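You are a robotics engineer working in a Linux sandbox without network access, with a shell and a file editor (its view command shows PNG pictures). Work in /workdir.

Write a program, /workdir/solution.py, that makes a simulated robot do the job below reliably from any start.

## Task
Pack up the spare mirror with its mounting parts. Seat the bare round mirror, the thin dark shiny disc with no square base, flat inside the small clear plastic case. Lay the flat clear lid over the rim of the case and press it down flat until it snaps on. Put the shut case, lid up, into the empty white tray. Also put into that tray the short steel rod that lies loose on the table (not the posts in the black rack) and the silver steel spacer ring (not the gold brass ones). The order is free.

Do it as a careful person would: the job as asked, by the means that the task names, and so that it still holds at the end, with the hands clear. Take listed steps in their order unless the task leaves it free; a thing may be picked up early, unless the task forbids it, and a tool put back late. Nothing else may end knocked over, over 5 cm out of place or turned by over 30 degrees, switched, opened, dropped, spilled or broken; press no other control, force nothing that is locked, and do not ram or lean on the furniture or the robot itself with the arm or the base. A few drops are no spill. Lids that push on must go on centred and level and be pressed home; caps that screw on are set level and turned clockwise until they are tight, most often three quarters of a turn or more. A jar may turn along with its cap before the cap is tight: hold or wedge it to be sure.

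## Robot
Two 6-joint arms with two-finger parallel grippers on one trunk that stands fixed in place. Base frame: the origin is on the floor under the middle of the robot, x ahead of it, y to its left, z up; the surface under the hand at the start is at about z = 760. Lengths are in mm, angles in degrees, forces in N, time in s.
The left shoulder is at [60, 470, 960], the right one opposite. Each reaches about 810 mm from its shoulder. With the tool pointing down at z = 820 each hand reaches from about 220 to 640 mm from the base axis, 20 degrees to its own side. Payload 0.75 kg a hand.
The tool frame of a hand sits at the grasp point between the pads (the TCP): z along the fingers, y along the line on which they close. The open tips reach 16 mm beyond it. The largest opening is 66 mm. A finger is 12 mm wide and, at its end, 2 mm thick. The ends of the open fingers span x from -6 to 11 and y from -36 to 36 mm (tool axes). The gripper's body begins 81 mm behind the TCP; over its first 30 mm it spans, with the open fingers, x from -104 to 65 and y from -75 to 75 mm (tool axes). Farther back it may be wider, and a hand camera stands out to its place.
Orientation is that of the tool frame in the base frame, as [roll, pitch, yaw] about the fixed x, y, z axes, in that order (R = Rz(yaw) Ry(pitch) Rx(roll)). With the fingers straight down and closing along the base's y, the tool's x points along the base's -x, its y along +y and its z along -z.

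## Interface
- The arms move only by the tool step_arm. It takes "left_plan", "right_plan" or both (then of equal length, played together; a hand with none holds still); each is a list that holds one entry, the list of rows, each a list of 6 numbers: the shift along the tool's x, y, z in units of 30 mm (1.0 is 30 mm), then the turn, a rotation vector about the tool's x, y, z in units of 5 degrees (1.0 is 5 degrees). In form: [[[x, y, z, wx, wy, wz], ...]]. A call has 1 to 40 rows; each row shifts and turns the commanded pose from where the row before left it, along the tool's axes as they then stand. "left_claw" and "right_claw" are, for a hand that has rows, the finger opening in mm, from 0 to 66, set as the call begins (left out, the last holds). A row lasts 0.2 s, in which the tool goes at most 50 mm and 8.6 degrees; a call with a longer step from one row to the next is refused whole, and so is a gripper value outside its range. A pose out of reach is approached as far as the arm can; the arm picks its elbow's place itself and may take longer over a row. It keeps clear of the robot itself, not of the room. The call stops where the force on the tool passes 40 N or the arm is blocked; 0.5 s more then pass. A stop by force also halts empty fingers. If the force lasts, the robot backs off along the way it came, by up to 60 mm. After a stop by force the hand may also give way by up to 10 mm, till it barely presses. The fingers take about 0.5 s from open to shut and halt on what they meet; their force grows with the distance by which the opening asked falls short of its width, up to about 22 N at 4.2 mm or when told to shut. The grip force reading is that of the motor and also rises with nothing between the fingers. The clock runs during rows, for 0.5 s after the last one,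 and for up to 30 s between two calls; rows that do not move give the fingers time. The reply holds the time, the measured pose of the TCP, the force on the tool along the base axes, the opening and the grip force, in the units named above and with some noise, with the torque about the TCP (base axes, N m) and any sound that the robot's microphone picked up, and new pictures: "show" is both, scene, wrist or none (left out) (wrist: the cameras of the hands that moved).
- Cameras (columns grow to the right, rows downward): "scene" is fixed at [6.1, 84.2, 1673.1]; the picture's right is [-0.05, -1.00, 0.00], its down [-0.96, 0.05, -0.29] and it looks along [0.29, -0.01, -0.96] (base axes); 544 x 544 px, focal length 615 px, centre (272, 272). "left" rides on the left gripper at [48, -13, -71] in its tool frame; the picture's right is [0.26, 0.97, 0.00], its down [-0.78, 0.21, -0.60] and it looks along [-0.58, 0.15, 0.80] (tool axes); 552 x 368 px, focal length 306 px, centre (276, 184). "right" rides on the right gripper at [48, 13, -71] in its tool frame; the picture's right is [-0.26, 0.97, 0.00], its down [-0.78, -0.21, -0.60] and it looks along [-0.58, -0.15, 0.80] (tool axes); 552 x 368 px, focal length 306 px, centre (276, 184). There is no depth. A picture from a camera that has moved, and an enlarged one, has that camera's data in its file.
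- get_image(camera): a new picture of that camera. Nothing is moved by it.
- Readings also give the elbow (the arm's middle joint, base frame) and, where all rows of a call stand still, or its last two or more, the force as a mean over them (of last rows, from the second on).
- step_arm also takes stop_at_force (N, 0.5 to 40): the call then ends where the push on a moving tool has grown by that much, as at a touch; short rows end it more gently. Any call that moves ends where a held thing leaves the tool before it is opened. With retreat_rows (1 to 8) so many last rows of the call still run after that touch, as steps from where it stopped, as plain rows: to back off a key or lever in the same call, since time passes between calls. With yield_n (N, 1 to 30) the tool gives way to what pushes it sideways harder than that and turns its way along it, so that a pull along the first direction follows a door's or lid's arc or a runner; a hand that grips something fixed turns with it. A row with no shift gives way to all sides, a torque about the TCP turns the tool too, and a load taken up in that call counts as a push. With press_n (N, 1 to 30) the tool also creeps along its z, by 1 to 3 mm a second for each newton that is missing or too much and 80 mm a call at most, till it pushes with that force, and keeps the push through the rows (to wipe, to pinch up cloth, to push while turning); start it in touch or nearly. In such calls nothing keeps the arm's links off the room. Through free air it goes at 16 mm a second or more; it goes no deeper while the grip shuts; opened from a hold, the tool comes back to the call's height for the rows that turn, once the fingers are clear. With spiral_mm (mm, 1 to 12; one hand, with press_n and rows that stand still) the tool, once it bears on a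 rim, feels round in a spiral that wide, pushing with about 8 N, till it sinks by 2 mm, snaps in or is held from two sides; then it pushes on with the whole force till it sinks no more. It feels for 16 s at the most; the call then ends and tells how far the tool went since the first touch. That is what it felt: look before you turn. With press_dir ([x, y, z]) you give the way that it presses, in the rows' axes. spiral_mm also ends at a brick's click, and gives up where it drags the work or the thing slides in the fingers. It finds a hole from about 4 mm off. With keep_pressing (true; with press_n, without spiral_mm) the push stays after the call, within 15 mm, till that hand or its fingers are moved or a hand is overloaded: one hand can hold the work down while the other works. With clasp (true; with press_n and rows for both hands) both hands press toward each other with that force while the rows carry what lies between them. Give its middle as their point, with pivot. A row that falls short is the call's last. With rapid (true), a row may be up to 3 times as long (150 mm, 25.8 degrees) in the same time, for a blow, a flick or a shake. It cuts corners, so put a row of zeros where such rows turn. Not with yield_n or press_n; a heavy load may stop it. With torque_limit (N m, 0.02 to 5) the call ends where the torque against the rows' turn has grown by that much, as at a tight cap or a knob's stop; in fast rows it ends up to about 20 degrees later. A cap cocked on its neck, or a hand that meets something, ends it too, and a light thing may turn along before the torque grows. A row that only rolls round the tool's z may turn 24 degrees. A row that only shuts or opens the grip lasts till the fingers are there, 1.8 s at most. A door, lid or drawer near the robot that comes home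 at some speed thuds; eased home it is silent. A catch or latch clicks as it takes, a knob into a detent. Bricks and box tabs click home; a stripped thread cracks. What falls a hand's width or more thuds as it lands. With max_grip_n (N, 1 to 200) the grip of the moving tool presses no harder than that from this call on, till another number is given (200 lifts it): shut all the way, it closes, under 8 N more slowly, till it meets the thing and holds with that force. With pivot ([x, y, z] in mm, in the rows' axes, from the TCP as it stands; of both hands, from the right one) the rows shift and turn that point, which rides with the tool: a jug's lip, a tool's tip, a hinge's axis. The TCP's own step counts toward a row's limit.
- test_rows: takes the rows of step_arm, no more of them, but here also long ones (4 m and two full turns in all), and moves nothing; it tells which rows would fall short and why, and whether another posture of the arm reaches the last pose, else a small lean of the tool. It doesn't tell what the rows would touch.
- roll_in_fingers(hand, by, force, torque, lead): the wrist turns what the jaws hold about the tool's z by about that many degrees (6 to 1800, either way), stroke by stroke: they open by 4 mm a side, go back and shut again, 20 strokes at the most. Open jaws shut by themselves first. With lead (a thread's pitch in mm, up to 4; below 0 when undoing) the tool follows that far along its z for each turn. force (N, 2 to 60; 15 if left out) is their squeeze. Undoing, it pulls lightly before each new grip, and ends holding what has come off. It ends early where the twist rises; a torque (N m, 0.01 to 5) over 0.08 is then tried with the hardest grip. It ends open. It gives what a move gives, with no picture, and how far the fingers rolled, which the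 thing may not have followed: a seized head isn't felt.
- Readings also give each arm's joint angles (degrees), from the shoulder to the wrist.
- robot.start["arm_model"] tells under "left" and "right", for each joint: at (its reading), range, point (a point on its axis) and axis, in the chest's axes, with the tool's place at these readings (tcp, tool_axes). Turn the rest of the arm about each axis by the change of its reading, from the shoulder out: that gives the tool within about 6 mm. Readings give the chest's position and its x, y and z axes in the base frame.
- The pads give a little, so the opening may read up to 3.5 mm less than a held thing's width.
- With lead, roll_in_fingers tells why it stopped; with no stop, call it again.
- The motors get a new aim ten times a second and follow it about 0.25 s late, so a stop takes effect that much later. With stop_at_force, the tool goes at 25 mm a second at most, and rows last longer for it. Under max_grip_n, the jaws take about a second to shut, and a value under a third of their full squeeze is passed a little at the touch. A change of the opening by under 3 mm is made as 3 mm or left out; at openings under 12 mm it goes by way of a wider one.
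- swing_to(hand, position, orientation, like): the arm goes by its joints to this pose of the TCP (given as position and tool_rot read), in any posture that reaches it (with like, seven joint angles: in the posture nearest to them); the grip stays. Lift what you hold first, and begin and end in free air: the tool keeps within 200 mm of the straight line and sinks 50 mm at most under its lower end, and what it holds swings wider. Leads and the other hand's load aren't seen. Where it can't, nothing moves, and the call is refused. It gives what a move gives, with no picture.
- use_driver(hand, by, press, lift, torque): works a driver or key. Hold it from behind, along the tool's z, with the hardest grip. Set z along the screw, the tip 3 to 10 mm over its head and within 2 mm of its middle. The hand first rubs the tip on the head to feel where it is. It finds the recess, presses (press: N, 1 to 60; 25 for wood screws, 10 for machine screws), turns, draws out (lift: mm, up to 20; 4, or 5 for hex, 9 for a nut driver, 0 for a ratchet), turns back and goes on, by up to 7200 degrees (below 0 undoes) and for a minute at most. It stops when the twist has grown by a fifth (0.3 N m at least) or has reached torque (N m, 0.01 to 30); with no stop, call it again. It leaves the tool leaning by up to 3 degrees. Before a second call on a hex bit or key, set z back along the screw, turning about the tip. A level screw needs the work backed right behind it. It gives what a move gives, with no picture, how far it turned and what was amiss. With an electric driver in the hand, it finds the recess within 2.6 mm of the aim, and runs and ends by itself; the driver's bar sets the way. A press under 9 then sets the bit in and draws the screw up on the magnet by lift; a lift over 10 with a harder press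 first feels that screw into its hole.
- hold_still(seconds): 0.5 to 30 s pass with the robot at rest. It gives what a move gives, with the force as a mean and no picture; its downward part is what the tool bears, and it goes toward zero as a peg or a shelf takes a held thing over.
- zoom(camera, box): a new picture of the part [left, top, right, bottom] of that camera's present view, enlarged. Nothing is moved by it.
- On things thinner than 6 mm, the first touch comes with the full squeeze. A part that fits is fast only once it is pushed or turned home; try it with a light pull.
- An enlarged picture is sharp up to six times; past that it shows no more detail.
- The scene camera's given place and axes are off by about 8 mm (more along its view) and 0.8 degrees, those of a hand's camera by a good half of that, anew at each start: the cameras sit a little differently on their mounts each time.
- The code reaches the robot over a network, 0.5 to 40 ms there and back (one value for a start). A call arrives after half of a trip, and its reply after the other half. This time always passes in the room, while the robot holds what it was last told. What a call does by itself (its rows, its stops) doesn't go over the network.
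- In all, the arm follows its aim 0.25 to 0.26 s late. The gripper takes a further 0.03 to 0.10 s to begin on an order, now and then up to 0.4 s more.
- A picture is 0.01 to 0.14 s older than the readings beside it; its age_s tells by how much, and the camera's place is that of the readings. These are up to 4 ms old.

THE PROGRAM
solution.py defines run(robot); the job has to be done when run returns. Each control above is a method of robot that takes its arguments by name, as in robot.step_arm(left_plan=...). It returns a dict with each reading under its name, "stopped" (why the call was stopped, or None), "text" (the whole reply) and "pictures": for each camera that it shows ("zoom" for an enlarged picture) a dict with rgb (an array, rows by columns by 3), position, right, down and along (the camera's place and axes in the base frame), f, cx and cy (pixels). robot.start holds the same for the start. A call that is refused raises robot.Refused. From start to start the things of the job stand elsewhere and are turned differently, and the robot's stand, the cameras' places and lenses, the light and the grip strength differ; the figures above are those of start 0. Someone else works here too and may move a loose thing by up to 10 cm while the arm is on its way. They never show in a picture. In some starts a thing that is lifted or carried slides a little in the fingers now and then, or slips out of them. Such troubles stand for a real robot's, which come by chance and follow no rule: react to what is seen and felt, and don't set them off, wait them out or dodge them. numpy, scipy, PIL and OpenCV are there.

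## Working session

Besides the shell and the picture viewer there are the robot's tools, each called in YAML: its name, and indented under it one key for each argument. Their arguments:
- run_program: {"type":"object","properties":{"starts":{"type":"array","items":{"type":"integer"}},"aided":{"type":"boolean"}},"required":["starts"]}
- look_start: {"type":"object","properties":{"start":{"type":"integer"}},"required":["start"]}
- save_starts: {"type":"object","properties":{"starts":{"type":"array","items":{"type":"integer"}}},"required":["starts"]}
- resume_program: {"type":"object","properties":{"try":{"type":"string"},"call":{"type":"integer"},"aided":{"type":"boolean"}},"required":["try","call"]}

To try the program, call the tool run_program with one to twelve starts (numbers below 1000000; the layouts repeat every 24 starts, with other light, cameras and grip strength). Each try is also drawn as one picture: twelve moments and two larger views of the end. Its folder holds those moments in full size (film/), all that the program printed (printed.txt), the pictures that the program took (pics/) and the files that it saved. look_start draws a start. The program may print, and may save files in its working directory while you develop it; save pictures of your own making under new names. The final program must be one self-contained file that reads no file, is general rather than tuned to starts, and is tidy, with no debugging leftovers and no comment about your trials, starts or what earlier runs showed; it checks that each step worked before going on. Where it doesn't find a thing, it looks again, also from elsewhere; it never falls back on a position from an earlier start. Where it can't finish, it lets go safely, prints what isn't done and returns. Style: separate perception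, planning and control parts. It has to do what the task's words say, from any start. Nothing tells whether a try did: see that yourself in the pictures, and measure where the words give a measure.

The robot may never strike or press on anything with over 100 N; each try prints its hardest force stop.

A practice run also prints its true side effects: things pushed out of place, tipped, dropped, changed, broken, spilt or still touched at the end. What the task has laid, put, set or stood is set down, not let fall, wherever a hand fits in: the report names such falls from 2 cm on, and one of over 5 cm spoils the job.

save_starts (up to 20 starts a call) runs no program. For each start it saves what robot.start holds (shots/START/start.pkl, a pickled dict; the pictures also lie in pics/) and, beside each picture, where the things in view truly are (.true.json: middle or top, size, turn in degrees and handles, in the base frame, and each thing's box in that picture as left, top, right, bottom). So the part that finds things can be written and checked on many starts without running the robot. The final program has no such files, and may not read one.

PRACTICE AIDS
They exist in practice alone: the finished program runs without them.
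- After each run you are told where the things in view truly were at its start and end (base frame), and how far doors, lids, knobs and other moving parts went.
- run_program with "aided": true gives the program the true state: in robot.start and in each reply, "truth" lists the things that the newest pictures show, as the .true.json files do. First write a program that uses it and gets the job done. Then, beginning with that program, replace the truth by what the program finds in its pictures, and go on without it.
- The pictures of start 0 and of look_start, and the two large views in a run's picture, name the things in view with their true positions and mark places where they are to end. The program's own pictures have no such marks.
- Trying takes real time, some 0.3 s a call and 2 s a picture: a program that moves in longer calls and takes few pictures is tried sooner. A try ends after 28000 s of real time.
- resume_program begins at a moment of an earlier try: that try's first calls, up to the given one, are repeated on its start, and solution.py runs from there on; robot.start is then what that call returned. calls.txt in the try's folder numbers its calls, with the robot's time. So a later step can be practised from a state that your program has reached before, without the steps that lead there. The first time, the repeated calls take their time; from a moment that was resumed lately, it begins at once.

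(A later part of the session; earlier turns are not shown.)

run_program:
  starts: [166,190,155,163,156,127,128,129,130,133,134,135]

```text
start 166: the program ran to its end; ended at 287 s after 183 calls; force stops 0; side effects: none; picture: runs/031_start166/film.png
truly, at the start (base frame, mm): round mirror middle [247.0, -49.0, 763.0], turned 132.0 degrees; edge case top [434.0, 21.0, 764.0], turned 50.0 degrees; clear optics case middle [434.0, 21.0, 771.0], turned 50.0 degrees; drying tray top [383.0, 333.0, 761.0], turned -178.0 degrees; steel post middle [314.0, 66.0, 766.0], turned 41.0 degrees; drying tray middle [383.0, 333.0, 769.0], turned -178.0 degrees; steel spacer middle [335.0, 211.0, 765.0], turned -97.0 degrees; optics case lid middle [350.0, -90.0, 763.0], turned -90.0 degrees; long optical post middle [510.0, 30.0, 803.0], turned -90.0 degrees; short optical post middle [510.0, -10.0, 791.0], turned -90.0 degrees; post rack middle [510.0, -30.0, 773.0], turned -90.0 degrees; thumbscrew middle [508.0, 137.0, 775.0], turned -90.0 degrees; upper mirror knob middle [517.0, -182.0, 862.0], turned to 0.0 degrees (shut 0.0, open 120.0); thumbscrew middle [532.0, 114.0, 775.0], turned -90.0 degrees; screw tray middle [520.0, 150.0, 771.0], turned -90.0 degrees; lower mirror knob middle [541.0, -158.0, 828.0], turned to 0.0 degrees (shut 0.0, open 120.0)
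truly, at the end (base frame, mm): round mirror middle [355.0, 327.0, 771.0], turned 115.0 degrees; edge case top [354.0, 331.0, 768.0], turned -88.0 degrees; clear optics case middle [354.0, 331.0, 775.0], turned -88.0 degrees; drying tray top [383.0, 333.0, 761.0], turned -178.0 degrees; steel post middle [415.0, 316.0, 770.0], turned 92.0 degrees; drying tray middle [383.0, 333.0, 769.0], turned -178.0 degrees; steel spacer middle [414.0, 351.0, 769.0], turned -126.0 degrees; optics case lid middle [354.0, 331.0, 787.0], turned 93.0 degrees; deionised water bottle middle [535.0, 435.0, 854.0], turned -90.0 degrees; hex key middle [485.0, -490.0, 762.0], turned -90.0 degrees; waveplate lever middle [564.0, -379.0, 854.0], turned to -0.0 degrees (shut 0.0, open 46.0); cured mirror middle [483.0, -350.0, 768.0], turned -98.0 degrees; filter wheel middle [584.0, -568.0, 845.0], turned to 0.0 degrees (shut 0.0, open 270.0); beam shutter middle [560.0, -642.0, 865.0], slid to 0.0 (shut 0.0, open 25.0); lab beaker middle [535.0, 340.0, 807.0], turned -90.0 degrees; upper mirror knob middle [517.0, -182.0, 862.0], turned to 0.0 degrees (shut 0.0, open 120.0)
truly, parts that move: upper mirror knob turns from 0 (shut) to 120 (open) degrees: 0 at the start, 0 to 0 on the way, 0 at the end; lower mirror knob turns from 0 (shut) to 120 (open) degrees: 0 at the start, 0 to 0 on the way, 0 at the end; waveplate lever turns from 0 (shut) to 46 (open) degrees: -0 at the start, -0 to -0 on the way, -0 at the end; filter wheel turns from 0 (shut) to 270 (open) degrees: 0 at the start, 0 to 0 on the way, 0 at the end; beam shutter slides from 0 (shut) to 25 (open) mm: 0 at the start, 0 to 0 on the way, 0 at the end
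#183 the job is done
calls 183 pics 60 cpu 15

start 190: the program ran to its end; ended at 407 s after 283 calls; force stops 1, the hardest at 40 N; side effects: none; picture: runs/031_start190/film.png
truly, at the start (base frame, mm): round mirror middle [247.0, -49.0, 763.0], turned 132.0 degrees; edge case top [434.0, 21.0, 764.0], turned 51.0 degrees; clear optics case middle [434.0, 21.0, 771.0], turned 51.0 degrees; drying tray top [383.0, 333.0, 761.0], turned -178.0 degrees; steel post middle [314.0, 66.0, 766.0], turned 41.0 degrees; drying tray middle [383.0, 333.0, 769.0], turned -178.0 degrees; steel spacer middle [335.0, 211.0, 765.0], turned -97.0 degrees; lid middle [535.0, 435.0, 943.0], turned -90.0 degrees; deionised water bottle middle [535.0, 435.0, 854.0], turned -90.0 degrees; optics case lid middle [350.0, -90.0, 763.0], turned -90.0 degrees; long optical post middle [510.0, 30.0, 803.0], turned -90.0 degrees; lab beaker middle [535.0, 340.0, 807.0], turned -90.0 degrees; short optical post middle [510.0, -10.0, 791.0], turned -90.0 degrees; lid middle [520.0, 260.0, 810.0], turned -90.0 degrees; post rack middle [510.0, -30.0, 773.0], turned -90.0 degrees; crystal jar middle [520.0, 260.0, 786.0], turned -90.0 degrees
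truly, at the end (base frame, mm): round mirror middle [356.0, 328.0, 771.0], turned 101.0 degrees; edge case top [356.0, 331.0, 768.0], turned -88.0 degrees; clear optics case middle [356.0, 331.0, 775.0], turned -88.0 degrees; drying tray top [383.0, 333.0, 761.0], turned -178.0 degrees; steel post middle [414.0, 358.0, 770.0], turned 92.0 degrees; drying tray middle [383.0, 333.0, 769.0], turned -178.0 degrees; steel spacer middle [416.0, 316.0, 769.0], turned -81.0 degrees; optics case lid middle [356.0, 331.0, 787.0], turned 92.0 degrees; deionised water bottle middle [535.0, 435.0, 854.0], turned -90.0 degrees; hex key middle [485.0, -490.0, 762.0], turned -90.0 degrees; waveplate lever middle [564.0, -378.0, 854.0], turned to -0.0 degrees (shut 0.0, open 46.0); cured mirror middle [483.0, -350.0, 768.0], turned -98.0 degrees; filter wheel middle [584.0, -568.0, 845.0], turned to 0.0 degrees (shut 0.0, open 270.0); beam shutter middle [560.0, -642.0, 865.0], slid to 0.0 (shut 0.0, open 25.0); lab beaker middle [535.0, 340.0, 807.0], turned -90.0 degrees; upper mirror knob middle [517.0, -182.0, 862.0], turned to 0.0 degrees (shut 0.0, open 120.0)
truly, parts that move: upper mirror knob turns from 0 (shut) to 120 (open) degrees: 0 at the start, 0 to 0 on the way, 0 at the end; lower mirror knob turns from 0 (shut) to 120 (open) degrees: 0 at the start, 0 to 0 on the way, 0 at the end; waveplate lever turns from 0 (shut) to 46 (open) degrees: -0 at the start, -0 to -0 on the way, -0 at the end; filter wheel turns from 0 (shut) to 270 (open) degrees: 0 at the start, 0 to 0 on the way, 0 at the end; beam shutter slides from 0 (shut) to 25 (open) mm: 0 at the start, 0 to 0 on the way, 0 at the end
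#25 the right arm was stopped: stopped in row 8 (right hand): the held thing left the tool; the commanded pose is now the measured one
#238 the rod is not where it was
#283 the job is done
calls 283 pics 94 cpu 22

start 155: the program ran to its end; ended at 329 s after 209 calls; force stops 1, the hardest at 48 N; side effects: none; picture: runs/031_start155/film.png
truly, at the start (base frame, mm): round mirror middle [254.0, -101.0, 763.0], turned 4.0 degrees; edge case top [418.0, -21.0, 764.0], turned -49.0 degrees; clear optics case middle [418.0, -21.0, 771.0], turned -49.0 degrees; drying tray top [322.0, 294.0, 761.0], turned -8.0 degrees; steel post middle [417.0, 99.0, 766.0], turned 138.0 degrees; drying tray middle [322.0, 294.0, 769.0], turned -8.0 degrees; steel spacer middle [218.0, 17.0, 765.0], turned -73.0 degrees; optics case lid middle [350.0, -140.0, 763.0], turned -90.0 degrees; long optical post middle [510.0, -20.0, 803.0], turned -90.0 degrees; lid middle [535.0, 385.0, 943.0], turned -90.0 degrees; short optical post middle [510.0, -60.0, 791.0], turned -90.0 degrees; upper mirror knob middle [517.0, -232.0, 862.0], turned to 0.0 degrees (shut 0.0, open 120.0); post rack middle [510.0, -80.0, 773.0], turned -90.0 degrees; lower mirror knob middle [541.0, -208.0, 828.0], turned to 0.0 degrees (shut 0.0, open 120.0); lid middle [520.0, 210.0, 810.0], turned -90.0 degrees; thumbscrew middle [508.0, 87.0, 775.0], turned -90.0 degrees
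truly, at the end (base frame, mm): round mirror middle [355.0, 292.0, 771.0], turned -176.0 degrees; edge case top [352.0, 288.0, 768.0], turned 81.0 degrees; clear optics case middle [352.0, 288.0, 775.0], turned 81.0 degrees; drying tray top [322.0, 294.0, 761.0], turned -8.0 degrees; steel post middle [286.0, 275.0, 770.0], turned 83.0 degrees; drying tray middle [322.0, 294.0, 769.0], turned -8.0 degrees; steel spacer middle [286.0, 316.0, 769.0], turned -113.0 degrees; optics case lid middle [349.0, 289.0, 786.0], turned -97.0 degrees; deionised water bottle middle [535.0, 385.0, 854.0], turned -90.0 degrees; waveplate lever middle [564.0, -429.0, 854.0], turned to -0.0 degrees (shut 0.0, open 46.0); cured mirror middle [483.0, -400.0, 768.0], turned -98.0 degrees; hex key middle [485.0, -540.0, 762.0], turned -90.0 degrees; upper mirror knob middle [517.0, -232.0, 862.0], turned to 0.0 degrees (shut 0.0, open 120.0); filter wheel middle [584.0, -618.0, 845.0], turned to 0.0 degrees (shut 0.0, open 270.0); lab beaker middle [535.0, 290.0, 807.0], turned -90.0 degrees; beam shutter middle [560.0, -692.0, 865.0], slid to 0.0 (shut 0.0, open 25.0)
truly, parts that move: upper mirror knob turns from 0 (shut) to 120 (open) degrees: 0 at the start, 0 to 0 on the way, 0 at the end; lower mirror knob turns from 0 (shut) to 120 (open) degrees: 0 at the start, 0 to 0 on the way, 0 at the end; waveplate lever turns from 0 (shut) to 46 (open) degrees: -0 at the start, -0 to -0 on the way, -0 at the end; filter wheel turns from 0 (shut) to 270 (open) degrees: 0 at the start, 0 to 0 on the way, 0 at the end; beam shutter slides from 0 (shut) to 25 (open) mm: 0 at the start, 0 to 0 on the way, 0 at the end
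#16 the case is not where it was
#209 the job is done
calls 209 pics 60 cpu 17

start 163: the program ran to its end; ended at 269 s after 174 calls; force stops 0; side effects: none; picture: runs/031_start163/film.png
truly, at the start (base frame, mm): round mirror middle [245.0, -4.0, 763.0], turned 109.0 degrees; edge case top [425.0, -8.0, 764.0], turned 178.0 degrees; clear optics case middle [425.0, -8.0, 771.0], turned 178.0 degrees; drying tray top [368.0, 225.0, 761.0], turned 175.0 degrees; steel post middle [411.0, 60.0, 766.0], turned 108.0 degrees; drying tray middle [368.0, 225.0, 769.0], turned 175.0 degrees; steel spacer middle [314.0, 10.0, 765.0], turned 46.0 degrees; optics case lid middle [350.0, -140.0, 763.0], turned -90.0 degrees; long optical post middle [510.0, -20.0, 803.0], turned -90.0 degrees; lid middle [535.0, 385.0, 943.0], turned -90.0 degrees; short optical post middle [510.0, -60.0, 791.0], turned -90.0 degrees; post rack middle [510.0, -80.0, 773.0], turned -90.0 degrees; upper mirror knob middle [517.0, -232.0, 862.0], turned to 0.0 degrees (shut 0.0, open 120.0); thumbscrew middle [508.0, 87.0, 775.0], turned -90.0 degrees; lower mirror knob middle [541.0, -208.0, 828.0], turned to 0.0 degrees (shut 0.0, open 120.0); thumbscrew middle [532.0, 64.0, 775.0], turned -90.0 degrees
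truly, at the end (base frame, mm): round mirror middle [395.0, 221.0, 771.0], turned 133.0 degrees; edge case top [395.0, 221.0, 768.0], turned -95.0 degrees; clear optics case middle [395.0, 221.0, 775.0], turned -95.0 degrees; drying tray top [368.0, 225.0, 761.0], turned 175.0 degrees; steel post middle [334.0, 209.0, 770.0], turned 84.0 degrees; drying tray middle [368.0, 225.0, 769.0], turned 175.0 degrees; steel spacer middle [329.0, 245.0, 769.0], turned 71.0 degrees; deionised water bottle middle [535.0, 385.0, 854.0], turned -90.0 degrees; waveplate lever middle [564.0, -428.0, 854.0], turned to -0.0 degrees (shut 0.0, open 46.0); cured mirror middle [483.0, -400.0, 768.0], turned -98.0 degrees; hex key middle [485.0, -540.0, 762.0], turned -90.0 degrees; upper mirror knob middle [517.0, -232.0, 862.0], turned to 0.0 degrees (shut 0.0, open 120.0); optics case lid middle [395.0, 221.0, 787.0], turned -96.0 degrees; filter wheel middle [584.0, -618.0, 845.0], turned to 0.0 degrees (shut 0.0, open 270.0); lab beaker middle [535.0, 290.0, 807.0], turned -90.0 degrees; beam shutter middle [560.0, -692.0, 865.0], slid to 0.0 (shut 0.0, open 25.0)
truly, parts that move: upper mirror knob turns from 0 (shut) to 120 (open) degrees: 0 at the start, 0 to 0 on the way, 0 at the end; lower mirror knob turns from 0 (shut) to 120 (open) degrees: 0 at the start, 0 to 0 on the way, 0 at the end; waveplate lever turns from 0 (shut) to 46 (open) degrees: -0 at the start, -0 to -0 on the way, -0 at the end; filter wheel turns from 0 (shut) to 270 (open) degrees: 0 at the start, 0 to 0 on the way, 0 at the end; beam shutter slides from 0 (shut) to 25 (open) mm: 0 at the start, 0 to 0 on the way, 0 at the end
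#174 the job is done
calls 174 pics 53 cpu 13

start 156: the program ran to its end; ended at 251 s after 163 calls; force stops 0; side effects: none; picture: runs/031_start156/film.png
truly, at the start (base frame, mm): round mirror middle [222.0, 127.0, 763.0], turned -2.0 degrees; edge case top [279.0, 22.0, 764.0], turned -173.0 degrees; clear optics case middle [279.0, 22.0, 771.0], turned -173.0 degrees; drying tray top [265.0, 345.0, 761.0], turned 5.0 degrees; steel post middle [414.0, 204.0, 766.0], turned 173.0 degrees; drying tray middle [265.0, 345.0, 769.0], turned 5.0 degrees; steel spacer middle [319.0, 120.0, 765.0], turned -164.0 degrees; optics case lid middle [350.0, -90.0, 763.0], turned -90.0 degrees; lid middle [535.0, 435.0, 943.0], turned -90.0 degrees; long optical post middle [510.0, 30.0, 803.0], turned -90.0 degrees; short optical post middle [510.0, -10.0, 791.0], turned -90.0 degrees; post rack middle [510.0, -30.0, 773.0], turned -90.0 degrees; deionised water bottle middle [535.0, 435.0, 854.0], turned -90.0 degrees; thumbscrew middle [508.0, 137.0, 775.0], turned -90.0 degrees; lower mirror knob middle [541.0, -158.0, 828.0], turned to 0.0 degrees (shut 0.0, open 120.0); thumbscrew middle [532.0, 114.0, 775.0], turned -90.0 degrees
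truly, at the end (base frame, mm): round mirror middle [291.0, 349.0, 771.0], turned -177.0 degrees; edge case top [292.0, 347.0, 768.0], turned 95.0 degrees; clear optics case middle [292.0, 347.0, 775.0], turned 95.0 degrees; drying tray top [265.0, 345.0, 761.0], turned 5.0 degrees; steel post middle [231.0, 362.0, 770.0], turned 95.0 degrees; drying tray middle [265.0, 345.0, 769.0], turned 5.0 degrees; steel spacer middle [242.0, 325.0, 769.0], turned -159.0 degrees; optics case lid middle [292.0, 347.0, 787.0], turned 93.0 degrees; deionised water bottle middle [535.0, 435.0, 854.0], turned -90.0 degrees; hex key middle [485.0, -490.0, 762.0], turned -90.0 degrees; waveplate lever middle [564.0, -379.0, 854.0], turned to -0.0 degrees (shut 0.0, open 46.0); cured mirror middle [483.0, -350.0, 768.0], turned -98.0 degrees; lab beaker middle [535.0, 340.0, 807.0], turned -90.0 degrees; filter wheel middle [584.0, -568.0, 845.0], turned to 0.0 degrees (shut 0.0, open 270.0); beam shutter middle [560.0, -642.0, 865.0], slid to 0.0 (shut 0.0, open 25.0); lid middle [520.0, 260.0, 810.0], turned -90.0 degrees
truly, parts that move: lower mirror knob turns from 0 (shut) to 120 (open) degrees: 0 at the start, 0 to 0 on the way, 0 at the end; waveplate lever turns from 0 (shut) to 46 (open) degrees: -0 at the start, -0 to -0 on the way, -0 at the end; upper mirror knob turns from 0 (shut) to 120 (open) degrees: 0 at the start, 0 to 0 on the way, 0 at the end; filter wheel turns from 0 (shut) to 270 (open) degrees: 0 at the start, 0 to 0 on the way, 0 at the end; beam shutter slides from 0 (shut) to 25 (open) mm: 0 at the start, 0 to 0 on the way, 0 at the end
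#163 the job is done
calls 163 pics 51 cpu 12

start 127: the program ran to its end; ended at 320 s after 202 calls; force stops 0; side effects: none; picture: runs/031_start127/film.png
truly, at the start (base frame, mm): round mirror middle [295.0, -123.0, 763.0], turned 90.0 degrees; edge case top [354.0, -45.0, 764.0], turned 113.0 degrees; clear optics case middle [354.0, -45.0, 771.0], turned 113.0 degrees; drying tray top [369.0, 181.0, 761.0], turned -69.0 degrees; steel post middle [447.0, -119.0, 766.0], turned -117.0 degrees; drying tray middle [369.0, 181.0, 769.0], turned -69.0 degrees; steel spacer middle [275.0, -16.0, 765.0], turned -15.0 degrees; optics case lid middle [350.0, -190.0, 763.0], turned -90.0 degrees; upper mirror knob middle [517.0, -282.0, 862.0], turned to 0.0 degrees (shut 0.0, open 120.0); short optical post middle [510.0, -110.0, 791.0], turned -90.0 degrees; long optical post middle [510.0, -70.0, 803.0], turned -90.0 degrees; post rack middle [510.0, -130.0, 773.0], turned -90.0 degrees; lower mirror knob middle [541.0, -258.0, 828.0], turned to 0.0 degrees (shut 0.0, open 120.0); thumbscrew middle [532.0, 14.0, 775.0], turned -90.0 degrees; freshly glued mirror middle [600.0, -100.0, 768.0], turned -80.0 degrees; thumbscrew middle [508.0, 37.0, 775.0], turned -90.0 degrees
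truly, at the end (base frame, mm): round mirror middle [360.0, 209.0, 771.0], turned -157.0 degrees; edge case top [360.0, 208.0, 768.0], turned -160.0 degrees; clear optics case middle [360.0, 208.0, 775.0], turned -160.0 degrees; drying tray top [369.0, 181.0, 761.0], turned -69.0 degrees; steel post middle [400.0, 160.0, 770.0], turned -159.0 degrees; drying tray middle [369.0, 181.0, 769.0], turned -69.0 degrees; steel spacer middle [365.0, 145.0, 769.0], turned -68.0 degrees; cured mirror middle [483.0, -450.0, 768.0], turned -98.0 degrees; waveplate lever middle [563.0, -479.0, 854.0], turned to -0.0 degrees (shut 0.0, open 46.0); deionised water bottle middle [535.0, 335.0, 854.0], turned -90.0 degrees; upper mirror knob middle [517.0, -282.0, 862.0], turned to 0.0 degrees (shut 0.0, open 120.0); hex key middle [485.0, -590.0, 762.0], turned -90.0 degrees; optics case lid middle [360.0, 208.0, 787.0], turned -159.0 degrees; lower mirror knob middle [541.0, -258.0, 828.0], turned to 0.0 degrees (shut 0.0, open 120.0); filter wheel middle [584.0, -668.0, 845.0], turned to 0.0 degrees (shut 0.0, open 270.0); lab beaker middle [535.0, 240.0, 807.0], turned -90.0 degrees
truly, parts that move: upper mirror knob turns from 0 (shut) to 120 (open) degrees: 0 at the start, 0 to 0 on the way, 0 at the end; lower mirror knob turns from 0 (shut) to 120 (open) degrees: 0 at the start, 0 to 0 on the way, 0 at the end; waveplate lever turns from 0 (shut) to 46 (open) degrees: -0 at the start, -0 to -0 on the way, -0 at the end; filter wheel turns from 0 (shut) to 270 (open) degrees: 0 at the start, 0 to 0 on the way, 0 at the end
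#202 the job is done
calls 202 pics 62 cpu 16

start 128: the program ran to its end; ended at 288 s after 181 calls; force stops 0; side effects: none; picture: runs/031_start128/film.png
truly, at the start (base frame, mm): round mirror middle [264.0, -108.0, 763.0], turned 165.0 degrees; edge case top [345.0, 37.0, 764.0], turned 119.0 degrees; clear optics case middle [345.0, 37.0, 771.0], turned 119.0 degrees; drying tray top [331.0, 218.0, 761.0], turned 0.0 degrees; steel post middle [432.0, 52.0, 766.0], turned -62.0 degrees; drying tray middle [331.0, 218.0, 769.0], turned 0.0 degrees; steel spacer middle [239.0, 52.0, 765.0], turned 60.0 degrees; lid middle [535.0, 385.0, 943.0], turned -90.0 degrees; lid middle [520.0, 210.0, 810.0], turned -90.0 degrees; lab beaker middle [535.0, 290.0, 807.0], turned -90.0 degrees; deionised water bottle middle [535.0, 385.0, 854.0], turned -90.0 degrees; crystal jar middle [520.0, 210.0, 786.0], turned -90.0 degrees; thumbscrew middle [508.0, 133.0, 775.0], turned -90.0 degrees; optics case lid middle [350.0, -140.0, 763.0], turned -90.0 degrees; thumbscrew middle [532.0, 110.0, 775.0], turned -90.0 degrees; thumbscrew middle [508.0, 87.0, 775.0], turned -90.0 degrees
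truly, at the end (base frame, mm): round mirror middle [300.0, 215.0, 771.0], turned -13.0 degrees; edge case top [305.0, 218.0, 768.0], turned 90.0 degrees; clear optics case middle [305.0, 218.0, 775.0], turned 90.0 degrees; drying tray top [331.0, 218.0, 761.0], turned 0.0 degrees; steel post middle [364.0, 191.0, 770.0], turned -91.0 degrees; drying tray middle [331.0, 218.0, 769.0], turned 0.0 degrees; steel spacer middle [364.0, 235.0, 769.0], turned 31.0 degrees; lid middle [535.0, 385.0, 943.0], turned -90.0 degrees; waveplate lever middle [564.0, -429.0, 854.0], turned to -0.0 degrees (shut 0.0, open 46.0); deionised water bottle middle [535.0, 385.0, 854.0], turned -90.0 degrees; cured mirror middle [483.0, -400.0, 768.0], turned -98.0 degrees; hex key middle [485.0, -540.0, 762.0], turned -90.0 degrees; upper mirror knob middle [517.0, -232.0, 862.0], turned to 0.0 degrees (shut 0.0, open 120.0); optics case lid middle [305.0, 218.0, 787.0], turned 90.0 degrees; filter wheel middle [584.0, -618.0, 845.0], turned to 0.0 degrees (shut 0.0, open 270.0); beam shutter middle [560.0, -692.0, 865.0], slid to 0.0 (shut 0.0, open 25.0)
truly, parts that move: upper mirror knob turns from 0 (shut) to 120 (open) degrees: 0 at the start, 0 to 0 on the way, 0 at the end; lower mirror knob turns from 0 (shut) to 120 (open) degrees: 0 at the start, 0 to 0 on the way, 0 at the end; filter wheel turns from 0 (shut) to 270 (open) degrees: 0 at the start, 0 to 0 on the way, 0 at the end; waveplate lever turns from 0 (shut) to 46 (open) degrees: -0 at the start, -0 to -0 on the way, -0 at the end; beam shutter slides from 0 (shut) to 25 (open) mm: 0 at the start, 0 to 0 on the way, 0 at the end
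#181 the job is done
calls 181 pics 54 cpu 14

start 129: the program ran to its end; ended at 335 s after 194 calls; force stops 0; side effects: none; picture: runs/031_start129/film.png
truly, at the start (base frame, mm): round mirror middle [227.0, -60.0, 763.0], turned -151.0 degrees; edge case top [394.0, 38.0, 764.0], turned 70.0 degrees; clear optics case middle [394.0, 38.0, 771.0], turned 70.0 degrees; drying tray top [287.0, 187.0, 761.0], turned -39.0 degrees; steel post middle [447.0, -69.0, 766.0], turned 138.0 degrees; drying tray middle [287.0, 187.0, 769.0], turned -39.0 degrees; steel spacer middle [232.0, 11.0, 765.0], turned -46.0 degrees; optics case lid middle [350.0, -140.0, 763.0], turned -90.0 degrees; upper mirror knob middle [517.0, -232.0, 862.0], turned to 0.0 degrees (shut 0.0, open 120.0); short optical post middle [510.0, -60.0, 791.0], turned -90.0 degrees; long optical post middle [510.0, -20.0, 803.0], turned -90.0 degrees; lower mirror knob middle [541.0, -208.0, 828.0], turned to 0.0 degrees (shut 0.0, open 120.0); post rack middle [510.0, -80.0, 773.0], turned -90.0 degrees; lid middle [520.0, 210.0, 810.0], turned -90.0 degrees; lid middle [535.0, 385.0, 943.0], turned -90.0 degrees; thumbscrew middle [508.0, 87.0, 775.0], turned -90.0 degrees
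truly, at the end (base frame, mm): round mirror middle [310.0, 172.0, 771.0], turned -10.0 degrees; edge case top [309.0, 170.0, 768.0], turned 50.0 degrees; clear optics case middle [309.0, 170.0, 775.0], turned 50.0 degrees; drying tray top [287.0, 187.0, 761.0], turned -39.0 degrees; steel post middle [248.0, 189.0, 770.0], turned 51.0 degrees; drying tray middle [287.0, 187.0, 769.0], turned -39.0 degrees; steel spacer middle [273.0, 221.0, 769.0], turned -86.0 degrees; waveplate lever middle [564.0, -428.0, 854.0], turned to -0.0 degrees (shut 0.0, open 46.0); cured mirror middle [483.0, -400.0, 768.0], turned -98.0 degrees; hex key middle [485.0, -540.0, 762.0], turned -90.0 degrees; filter wheel middle [584.0, -618.0, 845.0], turned to 0.0 degrees (shut 0.0, open 270.0); lab beaker middle [535.0, 290.0, 807.0], turned -90.0 degrees; lower mirror knob middle [541.0, -208.0, 828.0], turned to 0.0 degrees (shut 0.0, open 120.0); optics case lid middle [309.0, 170.0, 787.0], turned -129.0 degrees; crystal jar middle [520.0, 210.0, 786.0], turned -90.0 degrees
truly, parts that move: upper mirror knob turns from 0 (shut) to 120 (open) degrees: 0 at the start, 0 to 0 on the way, 0 at the end; lower mirror knob turns from 0 (shut) to 120 (open) degrees: 0 at the start, 0 to 0 on the way, 0 at the end; waveplate lever turns from 0 (shut) to 46 (open) degrees: -0 at the start, -0 to -0 on the way, -0 at the end; filter wheel turns from 0 (shut) to 270 (open) degrees: 0 at the start, 0 to 0 on the way, 0 at the end
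#194 the job is done
calls 194 pics 54 cpu 14

start 130: the program ran to its end; ended at 289 s after 179 calls; force stops 0; side effects: none; picture: runs/031_start130/film.png
truly, at the start (base frame, mm): round mirror middle [227.0, -121.0, 763.0], turned -149.0 degrees; edge case top [360.0, 32.0, 764.0], turned -91.0 degrees; clear optics case middle [360.0, 32.0, 771.0], turned -91.0 degrees; drying tray top [405.0, 207.0, 761.0], turned 86.0 degrees; steel post middle [442.0, 85.0, 766.0], turned 56.0 degrees; drying tray middle [405.0, 207.0, 769.0], turned 86.0 degrees; steel spacer middle [225.0, 170.0, 765.0], turned -67.0 degrees; lid middle [535.0, 385.0, 943.0], turned -90.0 degrees; optics case lid middle [350.0, -140.0, 763.0], turned -90.0 degrees; long optical post middle [510.0, -20.0, 803.0], turned -90.0 degrees; short optical post middle [510.0, -60.0, 791.0], turned -90.0 degrees; post rack middle [510.0, -80.0, 773.0], turned -90.0 degrees; upper mirror knob middle [517.0, -232.0, 862.0], turned to 0.0 degrees (shut 0.0, open 120.0); deionised water bottle middle [535.0, 385.0, 854.0], turned -90.0 degrees; lower mirror knob middle [541.0, -208.0, 828.0], turned to 0.0 degrees (shut 0.0, open 120.0); thumbscrew middle [508.0, 87.0, 775.0], turned -90.0 degrees
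truly, at the end (base frame, mm): round mirror middle [414.0, 234.0, 771.0], turned 38.0 degrees; edge case top [412.0, 235.0, 768.0], turned 86.0 degrees; clear optics case middle [412.0, 235.0, 775.0], turned 86.0 degrees; drying tray top [405.0, 207.0, 761.0], turned 86.0 degrees; steel post middle [431.0, 165.0, 770.0], turned 176.0 degrees; drying tray middle [405.0, 207.0, 769.0], turned 86.0 degrees; steel spacer middle [386.0, 169.0, 769.0], turned -133.0 degrees; lid middle [535.0, 385.0, 943.0], turned -90.0 degrees; waveplate lever middle [564.0, -428.0, 854.0], turned to -0.0 degrees (shut 0.0, open 46.0); deionised water bottle middle [535.0, 385.0, 854.0], turned -90.0 degrees; cured mirror middle [483.0, -400.0, 768.0], turned -98.0 degrees; hex key middle [485.0, -540.0, 762.0], turned -90.0 degrees; upper mirror knob middle [517.0, -232.0, 862.0], turned to 0.0 degrees (shut 0.0, open 120.0); optics case lid middle [412.0, 235.0, 787.0], turned -93.0 degrees; filter wheel middle [584.0, -618.0, 845.0], turned to 0.0 degrees (shut 0.0, open 270.0); lab beaker middle [535.0, 290.0, 807.0], turned -90.0 degrees
truly, parts that move: upper mirror knob turns from 0 (shut) to 120 (open) degrees: 0 at the start, 0 to 0 on the way, 0 at the end; lower mirror knob turns from 0 (shut) to 120 (open) degrees: 0 at the start, 0 to 0 on the way, 0 at the end; waveplate lever turns from 0 (shut) to 46 (open) degrees: -0 at the start, -0 to -0 on the way, -0 at the end; filter wheel turns from 0 (shut) to 270 (open) degrees: 0 at the start, 0 to 0 on the way, 0 at the end
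#179 the job is done
calls 179 pics 53 cpu 14

start 133: the program ran to its end; ended at 306 s after 193 calls; force stops 0; side effects: none; picture: runs/031_start133/film.png
truly, at the start (base frame, mm): round mirror middle [323.0, 98.0, 763.0], turned 17.0 degrees; edge case top [393.0, 24.0, 764.0], turned 106.0 degrees; clear optics case middle [393.0, 24.0, 771.0], turned 106.0 degrees; drying tray top [309.0, 324.0, 761.0], turned 70.0 degrees; steel post middle [369.0, 180.0, 766.0], turned -7.0 degrees; drying tray middle [309.0, 324.0, 769.0], turned 70.0 degrees; steel spacer middle [242.0, 137.0, 765.0], turned 173.0 degrees; lid middle [535.0, 435.0, 943.0], turned -90.0 degrees; optics case lid middle [350.0, -90.0, 763.0], turned -90.0 degrees; deionised water bottle middle [535.0, 435.0, 854.0], turned -90.0 degrees; long optical post middle [510.0, 30.0, 803.0], turned -90.0 degrees; short optical post middle [510.0, -10.0, 791.0], turned -90.0 degrees; lab beaker middle [535.0, 340.0, 807.0], turned -90.0 degrees; post rack middle [510.0, -30.0, 773.0], turned -90.0 degrees; thumbscrew middle [508.0, 137.0, 775.0], turned -90.0 degrees; thumbscrew middle [532.0, 114.0, 775.0], turned -90.0 degrees
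truly, at the end (base frame, mm): round mirror middle [319.0, 349.0, 771.0], turned -94.0 degrees; edge case top [316.0, 350.0, 768.0], turned 160.0 degrees; clear optics case middle [316.0, 350.0, 775.0], turned 160.0 degrees; drying tray top [309.0, 324.0, 761.0], turned 70.0 degrees; steel post middle [323.0, 285.0, 770.0], turned -20.0 degrees; drying tray middle [309.0, 324.0, 769.0], turned 70.0 degrees; steel spacer middle [279.0, 292.0, 769.0], turned -104.0 degrees; optics case lid middle [316.0, 350.0, 787.0], turned 160.0 degrees; hex key middle [485.0, -490.0, 762.0], turned -90.0 degrees; deionised water bottle middle [535.0, 435.0, 854.0], turned -90.0 degrees; waveplate lever middle [564.0, -378.0, 854.0], turned to -0.0 degrees (shut 0.0, open 46.0); cured mirror middle [483.0, -350.0, 768.0], turned -98.0 degrees; filter wheel middle [584.0, -568.0, 845.0], turned to 0.0 degrees (shut 0.0, open 270.0); beam shutter middle [560.0, -642.0, 865.0], slid to 0.0 (shut 0.0, open 25.0); lab beaker middle [535.0, 340.0, 807.0], turned -90.0 degrees; lid middle [520.0, 260.0, 810.0], turned -90.0 degrees
truly, parts that move: waveplate lever turns from 0 (shut) to 46 (open) degrees: -0 at the start, -0 to -0 on the way, -0 at the end; lower mirror knob turns from 0 (shut) to 120 (open) degrees: 0 at the start, 0 to 0 on the way, 0 at the end; upper mirror knob turns from 0 (shut) to 120 (open) degrees: 0 at the start, 0 to 0 on the way, 0 at the end; filter wheel turns from 0 (shut) to 270 (open) degrees: 0 at the start, 0 to 0 on the way, 0 at the end; beam shutter slides from 0 (shut) to 25 (open) mm: 0 at the start, 0 to 0 on the way, 0 at the end
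#131 the left arm was stopped: stopped in row 7 (left hand): the held thing left the tool; the commanded pose is now the measured one
#193 the job is done
calls 193 pics 58 cpu 14

start 134: the program ran to its end; ended at 329 s after 202 calls; force stops 0; side effects: none; picture: runs/031_start134/film.png
truly, at the start (base frame, mm): round mirror middle [242.0, -153.0, 763.0], turned -47.0 degrees; edge case top [246.0, -77.0, 764.0], turned 89.0 degrees; clear optics case middle [246.0, -77.0, 771.0], turned 89.0 degrees; drying tray top [312.0, 203.0, 761.0], turned 32.0 degrees; steel post middle [383.0, -31.0, 766.0], turned 138.0 degrees; drying tray middle [312.0, 203.0, 769.0], turned 32.0 degrees; steel spacer middle [311.0, 85.0, 765.0], turned 113.0 degrees; lid middle [520.0, 210.0, 810.0], turned -90.0 degrees; lid middle [535.0, 385.0, 943.0], turned -90.0 degrees; crystal jar middle [520.0, 210.0, 786.0], turned -90.0 degrees; lab beaker middle [535.0, 290.0, 807.0], turned -90.0 degrees; thumbscrew middle [508.0, 133.0, 775.0], turned -90.0 degrees; deionised water bottle middle [535.0, 385.0, 854.0], turned -90.0 degrees; thumbscrew middle [508.0, 87.0, 775.0], turned -90.0 degrees; screw tray middle [520.0, 100.0, 771.0], turned -90.0 degrees; thumbscrew middle [532.0, 110.0, 775.0], turned -90.0 degrees
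truly, at the end (base frame, mm): round mirror middle [284.0, 179.0, 771.0], turned -11.0 degrees; edge case top [289.0, 188.0, 768.0], turned -58.0 degrees; clear optics case middle [289.0, 188.0, 775.0], turned -58.0 degrees; drying tray top [312.0, 203.0, 761.0], turned 32.0 degrees; steel post middle [329.0, 238.0, 770.0], turned 123.0 degrees; drying tray middle [312.0, 203.0, 769.0], turned 32.0 degrees; steel spacer middle [356.0, 209.0, 769.0], turned 70.0 degrees; waveplate lever middle [564.0, -429.0, 854.0], turned to -0.0 degrees (shut 0.0, open 46.0); cured mirror middle [483.0, -400.0, 768.0], turned -98.0 degrees; hex key middle [485.0, -540.0, 762.0], turned -90.0 degrees; deionised water bottle middle [535.0, 385.0, 854.0], turned -90.0 degrees; filter wheel middle [584.0, -618.0, 845.0], turned to 0.0 degrees (shut 0.0, open 270.0); optics case lid middle [289.0, 188.0, 787.0], turned 123.0 degrees
truly, parts that move: upper mirror knob turns from 0 (shut) to 120 (open) degrees: 0 at the start, 0 to 0 on the way, 0 at the end; lower mirror knob turns from 0 (shut) to 120 (open) degrees: 0 at the start, 0 to 0 on the way, 0 at the end; waveplate lever turns from 0 (shut) to 46 (open) degrees: -0 at the start, -0 to -0 on the way, -0 at the end; filter wheel turns from 0 (shut) to 270 (open) degrees: 0 at the start, 0 to 0 on the way, 0 at the end
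#202 the job is done
calls 202 pics 55 cpu 14

start 135: the program ran to its end; ended at 287 s after 181 calls; force stops 0; side effects: none; picture: runs/031_start135/film.png
truly, at the start (base frame, mm): round mirror middle [332.0, -69.0, 763.0], turned 45.0 degrees; edge case top [272.0, -145.0, 764.0], turned -58.0 degrees; clear optics case middle [272.0, -145.0, 771.0], turned -58.0 degrees; drying tray top [312.0, 228.0, 761.0], turned -120.0 degrees; steel post middle [442.0, 21.0, 766.0], turned -132.0 degrees; drying tray middle [312.0, 228.0, 769.0], turned -120.0 degrees; steel spacer middle [319.0, 11.0, 765.0], turned -80.0 degrees; optics case lid middle [350.0, -190.0, 763.0], turned -90.0 degrees; upper mirror knob middle [517.0, -282.0, 862.0], turned to 0.0 degrees (shut 0.0, open 120.0); lid middle [535.0, 335.0, 943.0], turned -90.0 degrees; long optical post middle [510.0, -70.0, 803.0], turned -90.0 degrees; short optical post middle [510.0, -110.0, 791.0], turned -90.0 degrees; lid middle [520.0, 160.0, 810.0], turned -90.0 degrees; lower mirror knob middle [541.0, -258.0, 828.0], turned to 0.0 degrees (shut 0.0, open 120.0); post rack middle [510.0, -130.0, 773.0], turned -90.0 degrees; crystal jar middle [520.0, 160.0, 786.0], turned -90.0 degrees
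truly, at the end (base frame, mm): round mirror middle [325.0, 253.0, 771.0], turned 107.0 degrees; edge case top [326.0, 252.0, 768.0], turned 150.0 degrees; clear optics case middle [326.0, 252.0, 775.0], turned 150.0 degrees; drying tray top [312.0, 228.0, 761.0], turned -120.0 degrees; steel post middle [317.0, 189.0, 770.0], turned -30.0 degrees; drying tray middle [312.0, 228.0, 769.0], turned -120.0 degrees; steel spacer middle [280.0, 201.0, 769.0], turned -48.0 degrees; cured mirror middle [483.0, -450.0, 768.0], turned -98.0 degrees; waveplate lever middle [563.0, -479.0, 854.0], turned to -0.0 degrees (shut 0.0, open 46.0); upper mirror knob middle [517.0, -282.0, 862.0], turned to 0.0 degrees (shut 0.0, open 120.0); hex key middle [485.0, -590.0, 762.0], turned -90.0 degrees; optics case lid middle [326.0, 252.0, 787.0], turned -30.0 degrees; lower mirror knob middle [541.0, -258.0, 828.0], turned to 0.0 degrees (shut 0.0, open 120.0); filter wheel middle [584.0, -668.0, 845.0], turned to 0.0 degrees (shut 0.0, open 270.0); lab beaker middle [535.0, 240.0, 807.0], turned -90.0 degrees; lint-free cloth middle [602.0, 678.0, 763.0], its own corners [[492.0, 792.0, 763.0], [486.0, 575.0, 764.0], [706.0, 568.0, 763.0], [711.0, 786.0, 764.0]], 100% lying open
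truly, parts that move: upper mirror knob turns from 0 (shut) to 120 (open) degrees: 0 at the start, 0 to 0 on the way, 0 at the end; lower mirror knob turns from 0 (shut) to 120 (open) degrees: 0 at the start, 0 to 0 on the way, 0 at the end; waveplate lever turns from 0 (shut) to 46 (open) degrees: -0 at the start, -0 to -0 on the way, -0 at the end; filter wheel turns from 0 (shut) to 270 (open) degrees: 0 at the start, 0 to 0 on the way, 0 at the end
#181 the job is done
calls 181 pics 50 cpu 13
```

```bash
cd /workdir && cat runs/031_start155/trace.txt | cut -c1-260
```

```text
#8   spot tray: (322.8,300.1,760.0 y172.3 t0.0) s0.98
#8   spot case: (420.9,-14.2,760.0 y131.4 t0.0) s1.00
#8   spot lid: (353.4,-133.5,760.0 y90.4 t0.0) s1.00
#8   spot rod: (418.8,106.0,760.0 y48.6 t0.0) s1.00
#8   spot spacer ring: (220.3,22.3,760.0 y0.0 t0.0) s1.00
#8   spot mirror: (257.3,-95.4,760.0 y0.0 t0.0) s1.00
#8 PLAN case -> None right cost 16.5
#12   r sees case: NO hand (408.8,0.4,801.4 y-48.9 t0.4) 
#14   r sees case: NO hand (387.5,20.7,818.2 y-48.8 t0.6) 
#16   r sees case: NO hand (400.5,9.0,819.7 y-23.7 t0.3) 
#16 !! the case is not where it was
#25   spot tray: (322.8,300.1,760.1 y172.3 t0.0) s0.97
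#25   spot case: (375.2,36.3,760.0 y131.4 t0.0) s1.00
#25   spot lid: (353.4,-133.5,760.0 y90.4 t0.0) s1.00
#25   spot rod: (418.8,106.0,760.0 y48.7 t0.0) s1.00
#25   spot spacer ring: (220.3,22.3,760.0 y0.0 t0.0) s1.00
#25   spot mirror: (257.3,-95.4,760.0 y0.0 t0.0) s1.00
#25 PLAN case -> None left cost 1.6
#29   l sees case: (375.0,36.5,760.0 y131.3 t0.0) moved 0.2 s1.00 v1.00 hand (364.3,49.8,800.7 y-48.8 t0.7) 
#31   l sees case: (375.1,36.4,759.9 y131.3 t0.0) moved 0.1 s1.00 v0.97 hand (374.4,37.4,784.9 y-48.8 t0.5) 
#34   lowered 4>3.7/4N 2>3.1/4N 2>0.3/4N off [-0.1 -0.8  0.3 -0.  -0.  -0.3]
#35   grip w49.2
#38   held case (-0.4,0.0,-7.0 y-180.0 t0.1) w49.2 
#42   lowered 4>5.0/5N 2>1.8/3N 0>0.1/6N off [-0.2  0.2  0.1  0.1  0.  -0.1]
#45   l sees case: (289.5,0.1,760.0 y150.1 t0.0) moved 0.3 s1.00 v1.00 hand (278.1,7.8,803.9 y-30.0 t0.1) 
#45 PLAN mirror -> case right cost 2.4
#49   r sees mirror: (257.0,-95.2,760.0 y0.0 t0.0) moved 0.4 s0.93 v1.00 hand (258.7,-99.4,799.2 y0.1 t1.3) 
#51   r sees mirror: (257.1,-95.3,759.9 y0.0 t0.0) moved 0.2 s0.80 v1.00 hand (256.4,-96.8,768.2 y0.0 t0.4) 
#53   lowered 4>2.9/6N 2>0.5/5N off [-0.5 -0.9  0.5 -0.2  0.2 -0.1]
#54   grip w24.1
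#56   held mirror (-1.6,0.0,-2.0 y-0.0 t0.2) w24.1 
#58   held mirror (-1.6,0.0,-2.0 y-0.0 t0.2) w23.8 
#58   r sees case: (289.5,0.1,760.0 y149.6 t0.0) moved 0.0 s0.99 v0.67 hand (288.9,-1.5,798.7 y60.0 t0.4) 
#61   held mirror (-1.6,0.0,-2.0 y-0.0 t0.2) w23.8 
#61   is_gone case False
#65   lowered 4>3.6/4N 2>2.4/5N 0>-0.2/6N off [-0.6 -1.1 -0.2 -0.4  0.1  0.1]
#68   r sees mirror: (289.1,-0.6,764.0 y59.7 t0.0) moved 0.4 s0.97 v1.00 hand (289.7,0.2,806.3 y59.3 t0.2) 
#68 PLAN lid -> case right cost 0.9
#70   r sees lid: (353.4,-133.7,760.0 y90.2 t0.0) moved 0.1 s0.96 v1.00 hand (353.8,-151.9,806.7 y90.1 t0.7) 
#72   r sees lid: (353.4,-133.8,759.9 y90.3 t0.0) moved 0.2 s0.94 v1.00 hand (352.2,-143.5,769.9 y90.1 t0.4) 
#76   lowered 4>4.2/3N 4>6.3/-8N 2>1.6/5N 0>0.1/5N off [ 0.3 -0.5  0.1  0.2  0.1  0.2]
#77   grip w51.5
#79   held lid (7.6,-0.0,-2.5 y0.2 t0.3) w51.5 
#81   held lid (7.4,0.2,-6.4 y-0.5 t6.0) w51.5 
#81   r sees case: (289.8,0.2,760.0 y149.6 t0.0) moved 0.3 s0.94 v0.38 hand (284.3,-67.4,800.8 y-30.5 t0.8) 
#85   is_just_there lid True
#85   is_gone mirror False
#85   through lid True (289.7,-0.1,760.0 y150.2 t0.0) moved 0.4 s0.97
#90   lowered 4>5.8/-5N 4>4.3/-5N 2>-0.4/2N 0>0.8/2N 0>-0.1/5N off [ 0.1  1.  -0.1  0.3  0.  -0.1]
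#101   lowered 4>3.1/5N 2>1.6/4N 2>1.5/-6N 0>1.0/6N 0>0.9/3N 0>0.9/2N 0>0.4/9N off [ 0.7  0.9  0.4  0.1 -0.2 -0.1]
#102    {}  F [5.4, 8.4, 11.1] p [290.9, -5.5, 800.1]
#103    {}  F [7.9, 16.3, 14.7] p [291.0, -5.2, 800.0]
#104    {}  F [-1.5, -8.3, 13.4] p [290.9, -5.3, 800.1]
#105    {}  F [-2.8, -8.0, 16.5] p [290.8, -5.5, 800.0]
#106    {}  F [-0.3, -3.5, 20.5] p [290.7, -5.5, 799.8]
#107    {}  F [-3.9, -12.3, 22.5] p [290.6, -5.7, 799.8]
#108    {}  F [6.5, 9.2, 27.8] p [290.6, -5.7, 799.7]
#109    {}  F [5.2, 9.9, 30.6] p [290.6, -5.6, 799.6]
#110    {}  F [1.9, 1.7, 34.4] p [290.6, -5.5, 799.6]
#111    {}  F [-7.2, -15.3, -1.7] p [289.7, -5.8, 800.9]
#119   lowered 4>3.9/5N 4>3.7/3N 2>2.5/6N 2>2.2/-6N 0>1.1/6N 0>0.8/6N 0>-0.6/5N off [-0.2  1.  -0.6  0.2  0.2 -0.4]
#120    {}  F [-5.4, -9.8, 15.3] p [290.2, -6.1, 798.6]
#121    {}  F [1.5, 5.1, 26.1] p [290.4, -6.5, 798.5]
#122    {'stopped': 'stopped in row 2 (right hand): the force on the tool passed its limit at 48 N (the readings are from after the stop); the commanded pose is now the measured one', 'stopped in row 2 (right hand)': 'the force on the tool passed its limit at 
#123    {}  F [1.5, 3.8, 1.8] p [290.1, -6.2, 798.7]
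#124    {'heard': 'snap'}  F [-2.3, -5.1, -8.6] p [289.3, -8.1, 806.1]
#126   r sees case: (289.1,-0.3,759.9 y148.9 t0.0) moved 0.7 s0.94 v1.00 hand (276.2,8.4,811.0 y-29.4 t5.9) 
#126 PLAN case -> tray left cost 0.9
#130   l sees case: (288.3,0.1,759.9 y148.9 t0.0) moved 0.9 s0.98 v1.00 hand (280.6,13.0,797.5 y-31.5 t1.6) 
#132   l sees case: (288.6,0.2,759.9 y148.8 t0.0) moved 0.3 s0.99 v0.95 hand (289.6,1.5,784.1 y-30.6 t0.3) 
#134   lowered 4>2.5/4N 0>-0.1/5N off [ 0.2 -1.1 -0.1 -0.1 -0.1 -0.4]
#135   grip w52.1
#137   held case (-0.7,0.0,-6.0 y-180.0 t0.2) w52.1 
#139   held case (-0.7,0.0,-6.0 y-180.0 t0.2) w52.1 
#139   l sees tray: (322.8,300.1,760.1 y172.3 t0.0) kept 0.0 s0.97 v1.00 hand (356.1,257.9,809.0 y82.4 t1.1) 
#142   held case (-0.7,-0.0,-6.0 y-180.0 t0.2) w52.1 
#142   is_gone tray False
#147   lowered 4>4.3/5N 4>4.6/4N 2>1.1/6N 0>-0.5/7N off [-0.  -0.4 -0.5 -0.   0.  -0.1]
#150   l sees case: (351.7,295.0,763.8 y-97.3 t0.0) moved 1.5 s1.00 v1.00 hand (348.8,282.2,810.0 y82.4 t0.6) 
#150 PLAN spacer ring -> tray left cost 0.0
#152   l sees spacer ring: (220.5,22.6,760.0 y0.0 t0.0) moved 0.4 s1.00 v1.00 hand (222.7,25.5,801.5 y0.0 t1.0) 
#154   l sees spacer ring: (220.4,22.5,759.9 y0.0 t0.0) moved 0.2 s0.91 v1.00 hand (219.6,24.0,773.9 y-0.2 t0.4) 
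#157   lowered 4>4.6/4N 2>0.9/5N 0>-0.5/3N off [ 0.3 -2.  -0.5 -0.   0.1  0.1]
#158   grip w23.4
#160   held spacer ring (-1.3,0.0,-2.8 y0.0 t0.0) w23.4 
#162   held spacer ring (-1.3,-0.0,-2.8 y0.0 t0.0) w23.4 
#162   l sees tray: (322.8,300.1,760.1 y172.3 t0.0) kept 0.0 s0.97 v1.00 hand (275.4,309.2,805.7 y-37.3 t0.9) 
#165   held spacer ring (-1.3,-0.0,-2.8 y0.0 t0.0) w23.4 UNLOCATED
#165   is_gone tray False
#169   lowered 4>4.6/7N 2>1.5/6N 0>-0.2/6N off [ 0.1  0.2 -0.2  0.1 -0.   0.1]
#172   l sees spacer ring: (286.2,322.3,763.8 y-37.6 t0.0) moved 0.7 s0.89 v1.00 hand (288.7,320.3,810.1 y-37.7 t0.8) 
#172 PLAN rod -> tray left cost 3.5
#174   l sees rod: (418.8,106.0,759.9 y48.9 t0.0) moved 0.0 s0.99 v1.00 hand (413.6,104.5,798.9 y48.6 t1.0) 
#176   l sees rod: (418.8,106.1,759.9 y48.7 t0.0) moved 0.1 s0.98 v1.00 hand (417.6,106.9,775.4 y49.0 t0.2) 
#182   lowered 4>5.2/4N 4>2.5/-7N 2>2.9/3N 2>0.9/-7N 0>1.4/3N 0>-0.0/2N off [ 0.4  0.5 -0.   0.  -0.1  0.2]
#183   grip w11.6
#185   held rod (-0.6,-0.0,-2.8 y-0.0 t0.3) w11.2 
#187   held rod (-0.6,0.1,-4.4 y-0.2 t1.4) w11.2 
#187   l sees tray: (322.8,300.1,760.1 y172.3 t0.0) kept 0.0 s0.97 v1.00 hand (277.1,281.8,806.6 y-7.9 t0.8) 
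#190   held rod (1.6,-0.2,-7.6 y-1.5 t4.3) w11.2 UNLOCATED
#190   is_gone tray False
#197   lowered 4>1.8/6N 2>1.9/6N 2>3.9/-11N 2>-0.6/6N 0>2.5/-10N 0>-1.2/7N off [ 1.1 -1.1 -1.2 -0.1 -0.2 -0.4]
#200   l sees rod: (287.0,280.7,763.9 y-4.9 t0.0) moved 2.2 s1.00 v1.00 hand (283.5,281.1,807.6 y-6.0 t4.8) UNLOCATED
#209   spot tray: (322.8,300.0,760.1 y172.3 t0.0) s1.00
#209   spot case: (352.5,294.9,763.8 y-98.0 t0.0) s1.00
#209   spot lid: (351.5,294.6,784.1 y81.9 t0.0) s1.00
#209   spot rod: (284.5,281.4,763.9 y-6.5 t0.0) s1.00
#209   spot spacer ring: (286.2,322.2,763.9 y-37.6 t0.0) s0.95
#209   spot mirror: (353.3,294.8,767.8 y172.1 t0.0) s1.00
#209 !! the job is done
```

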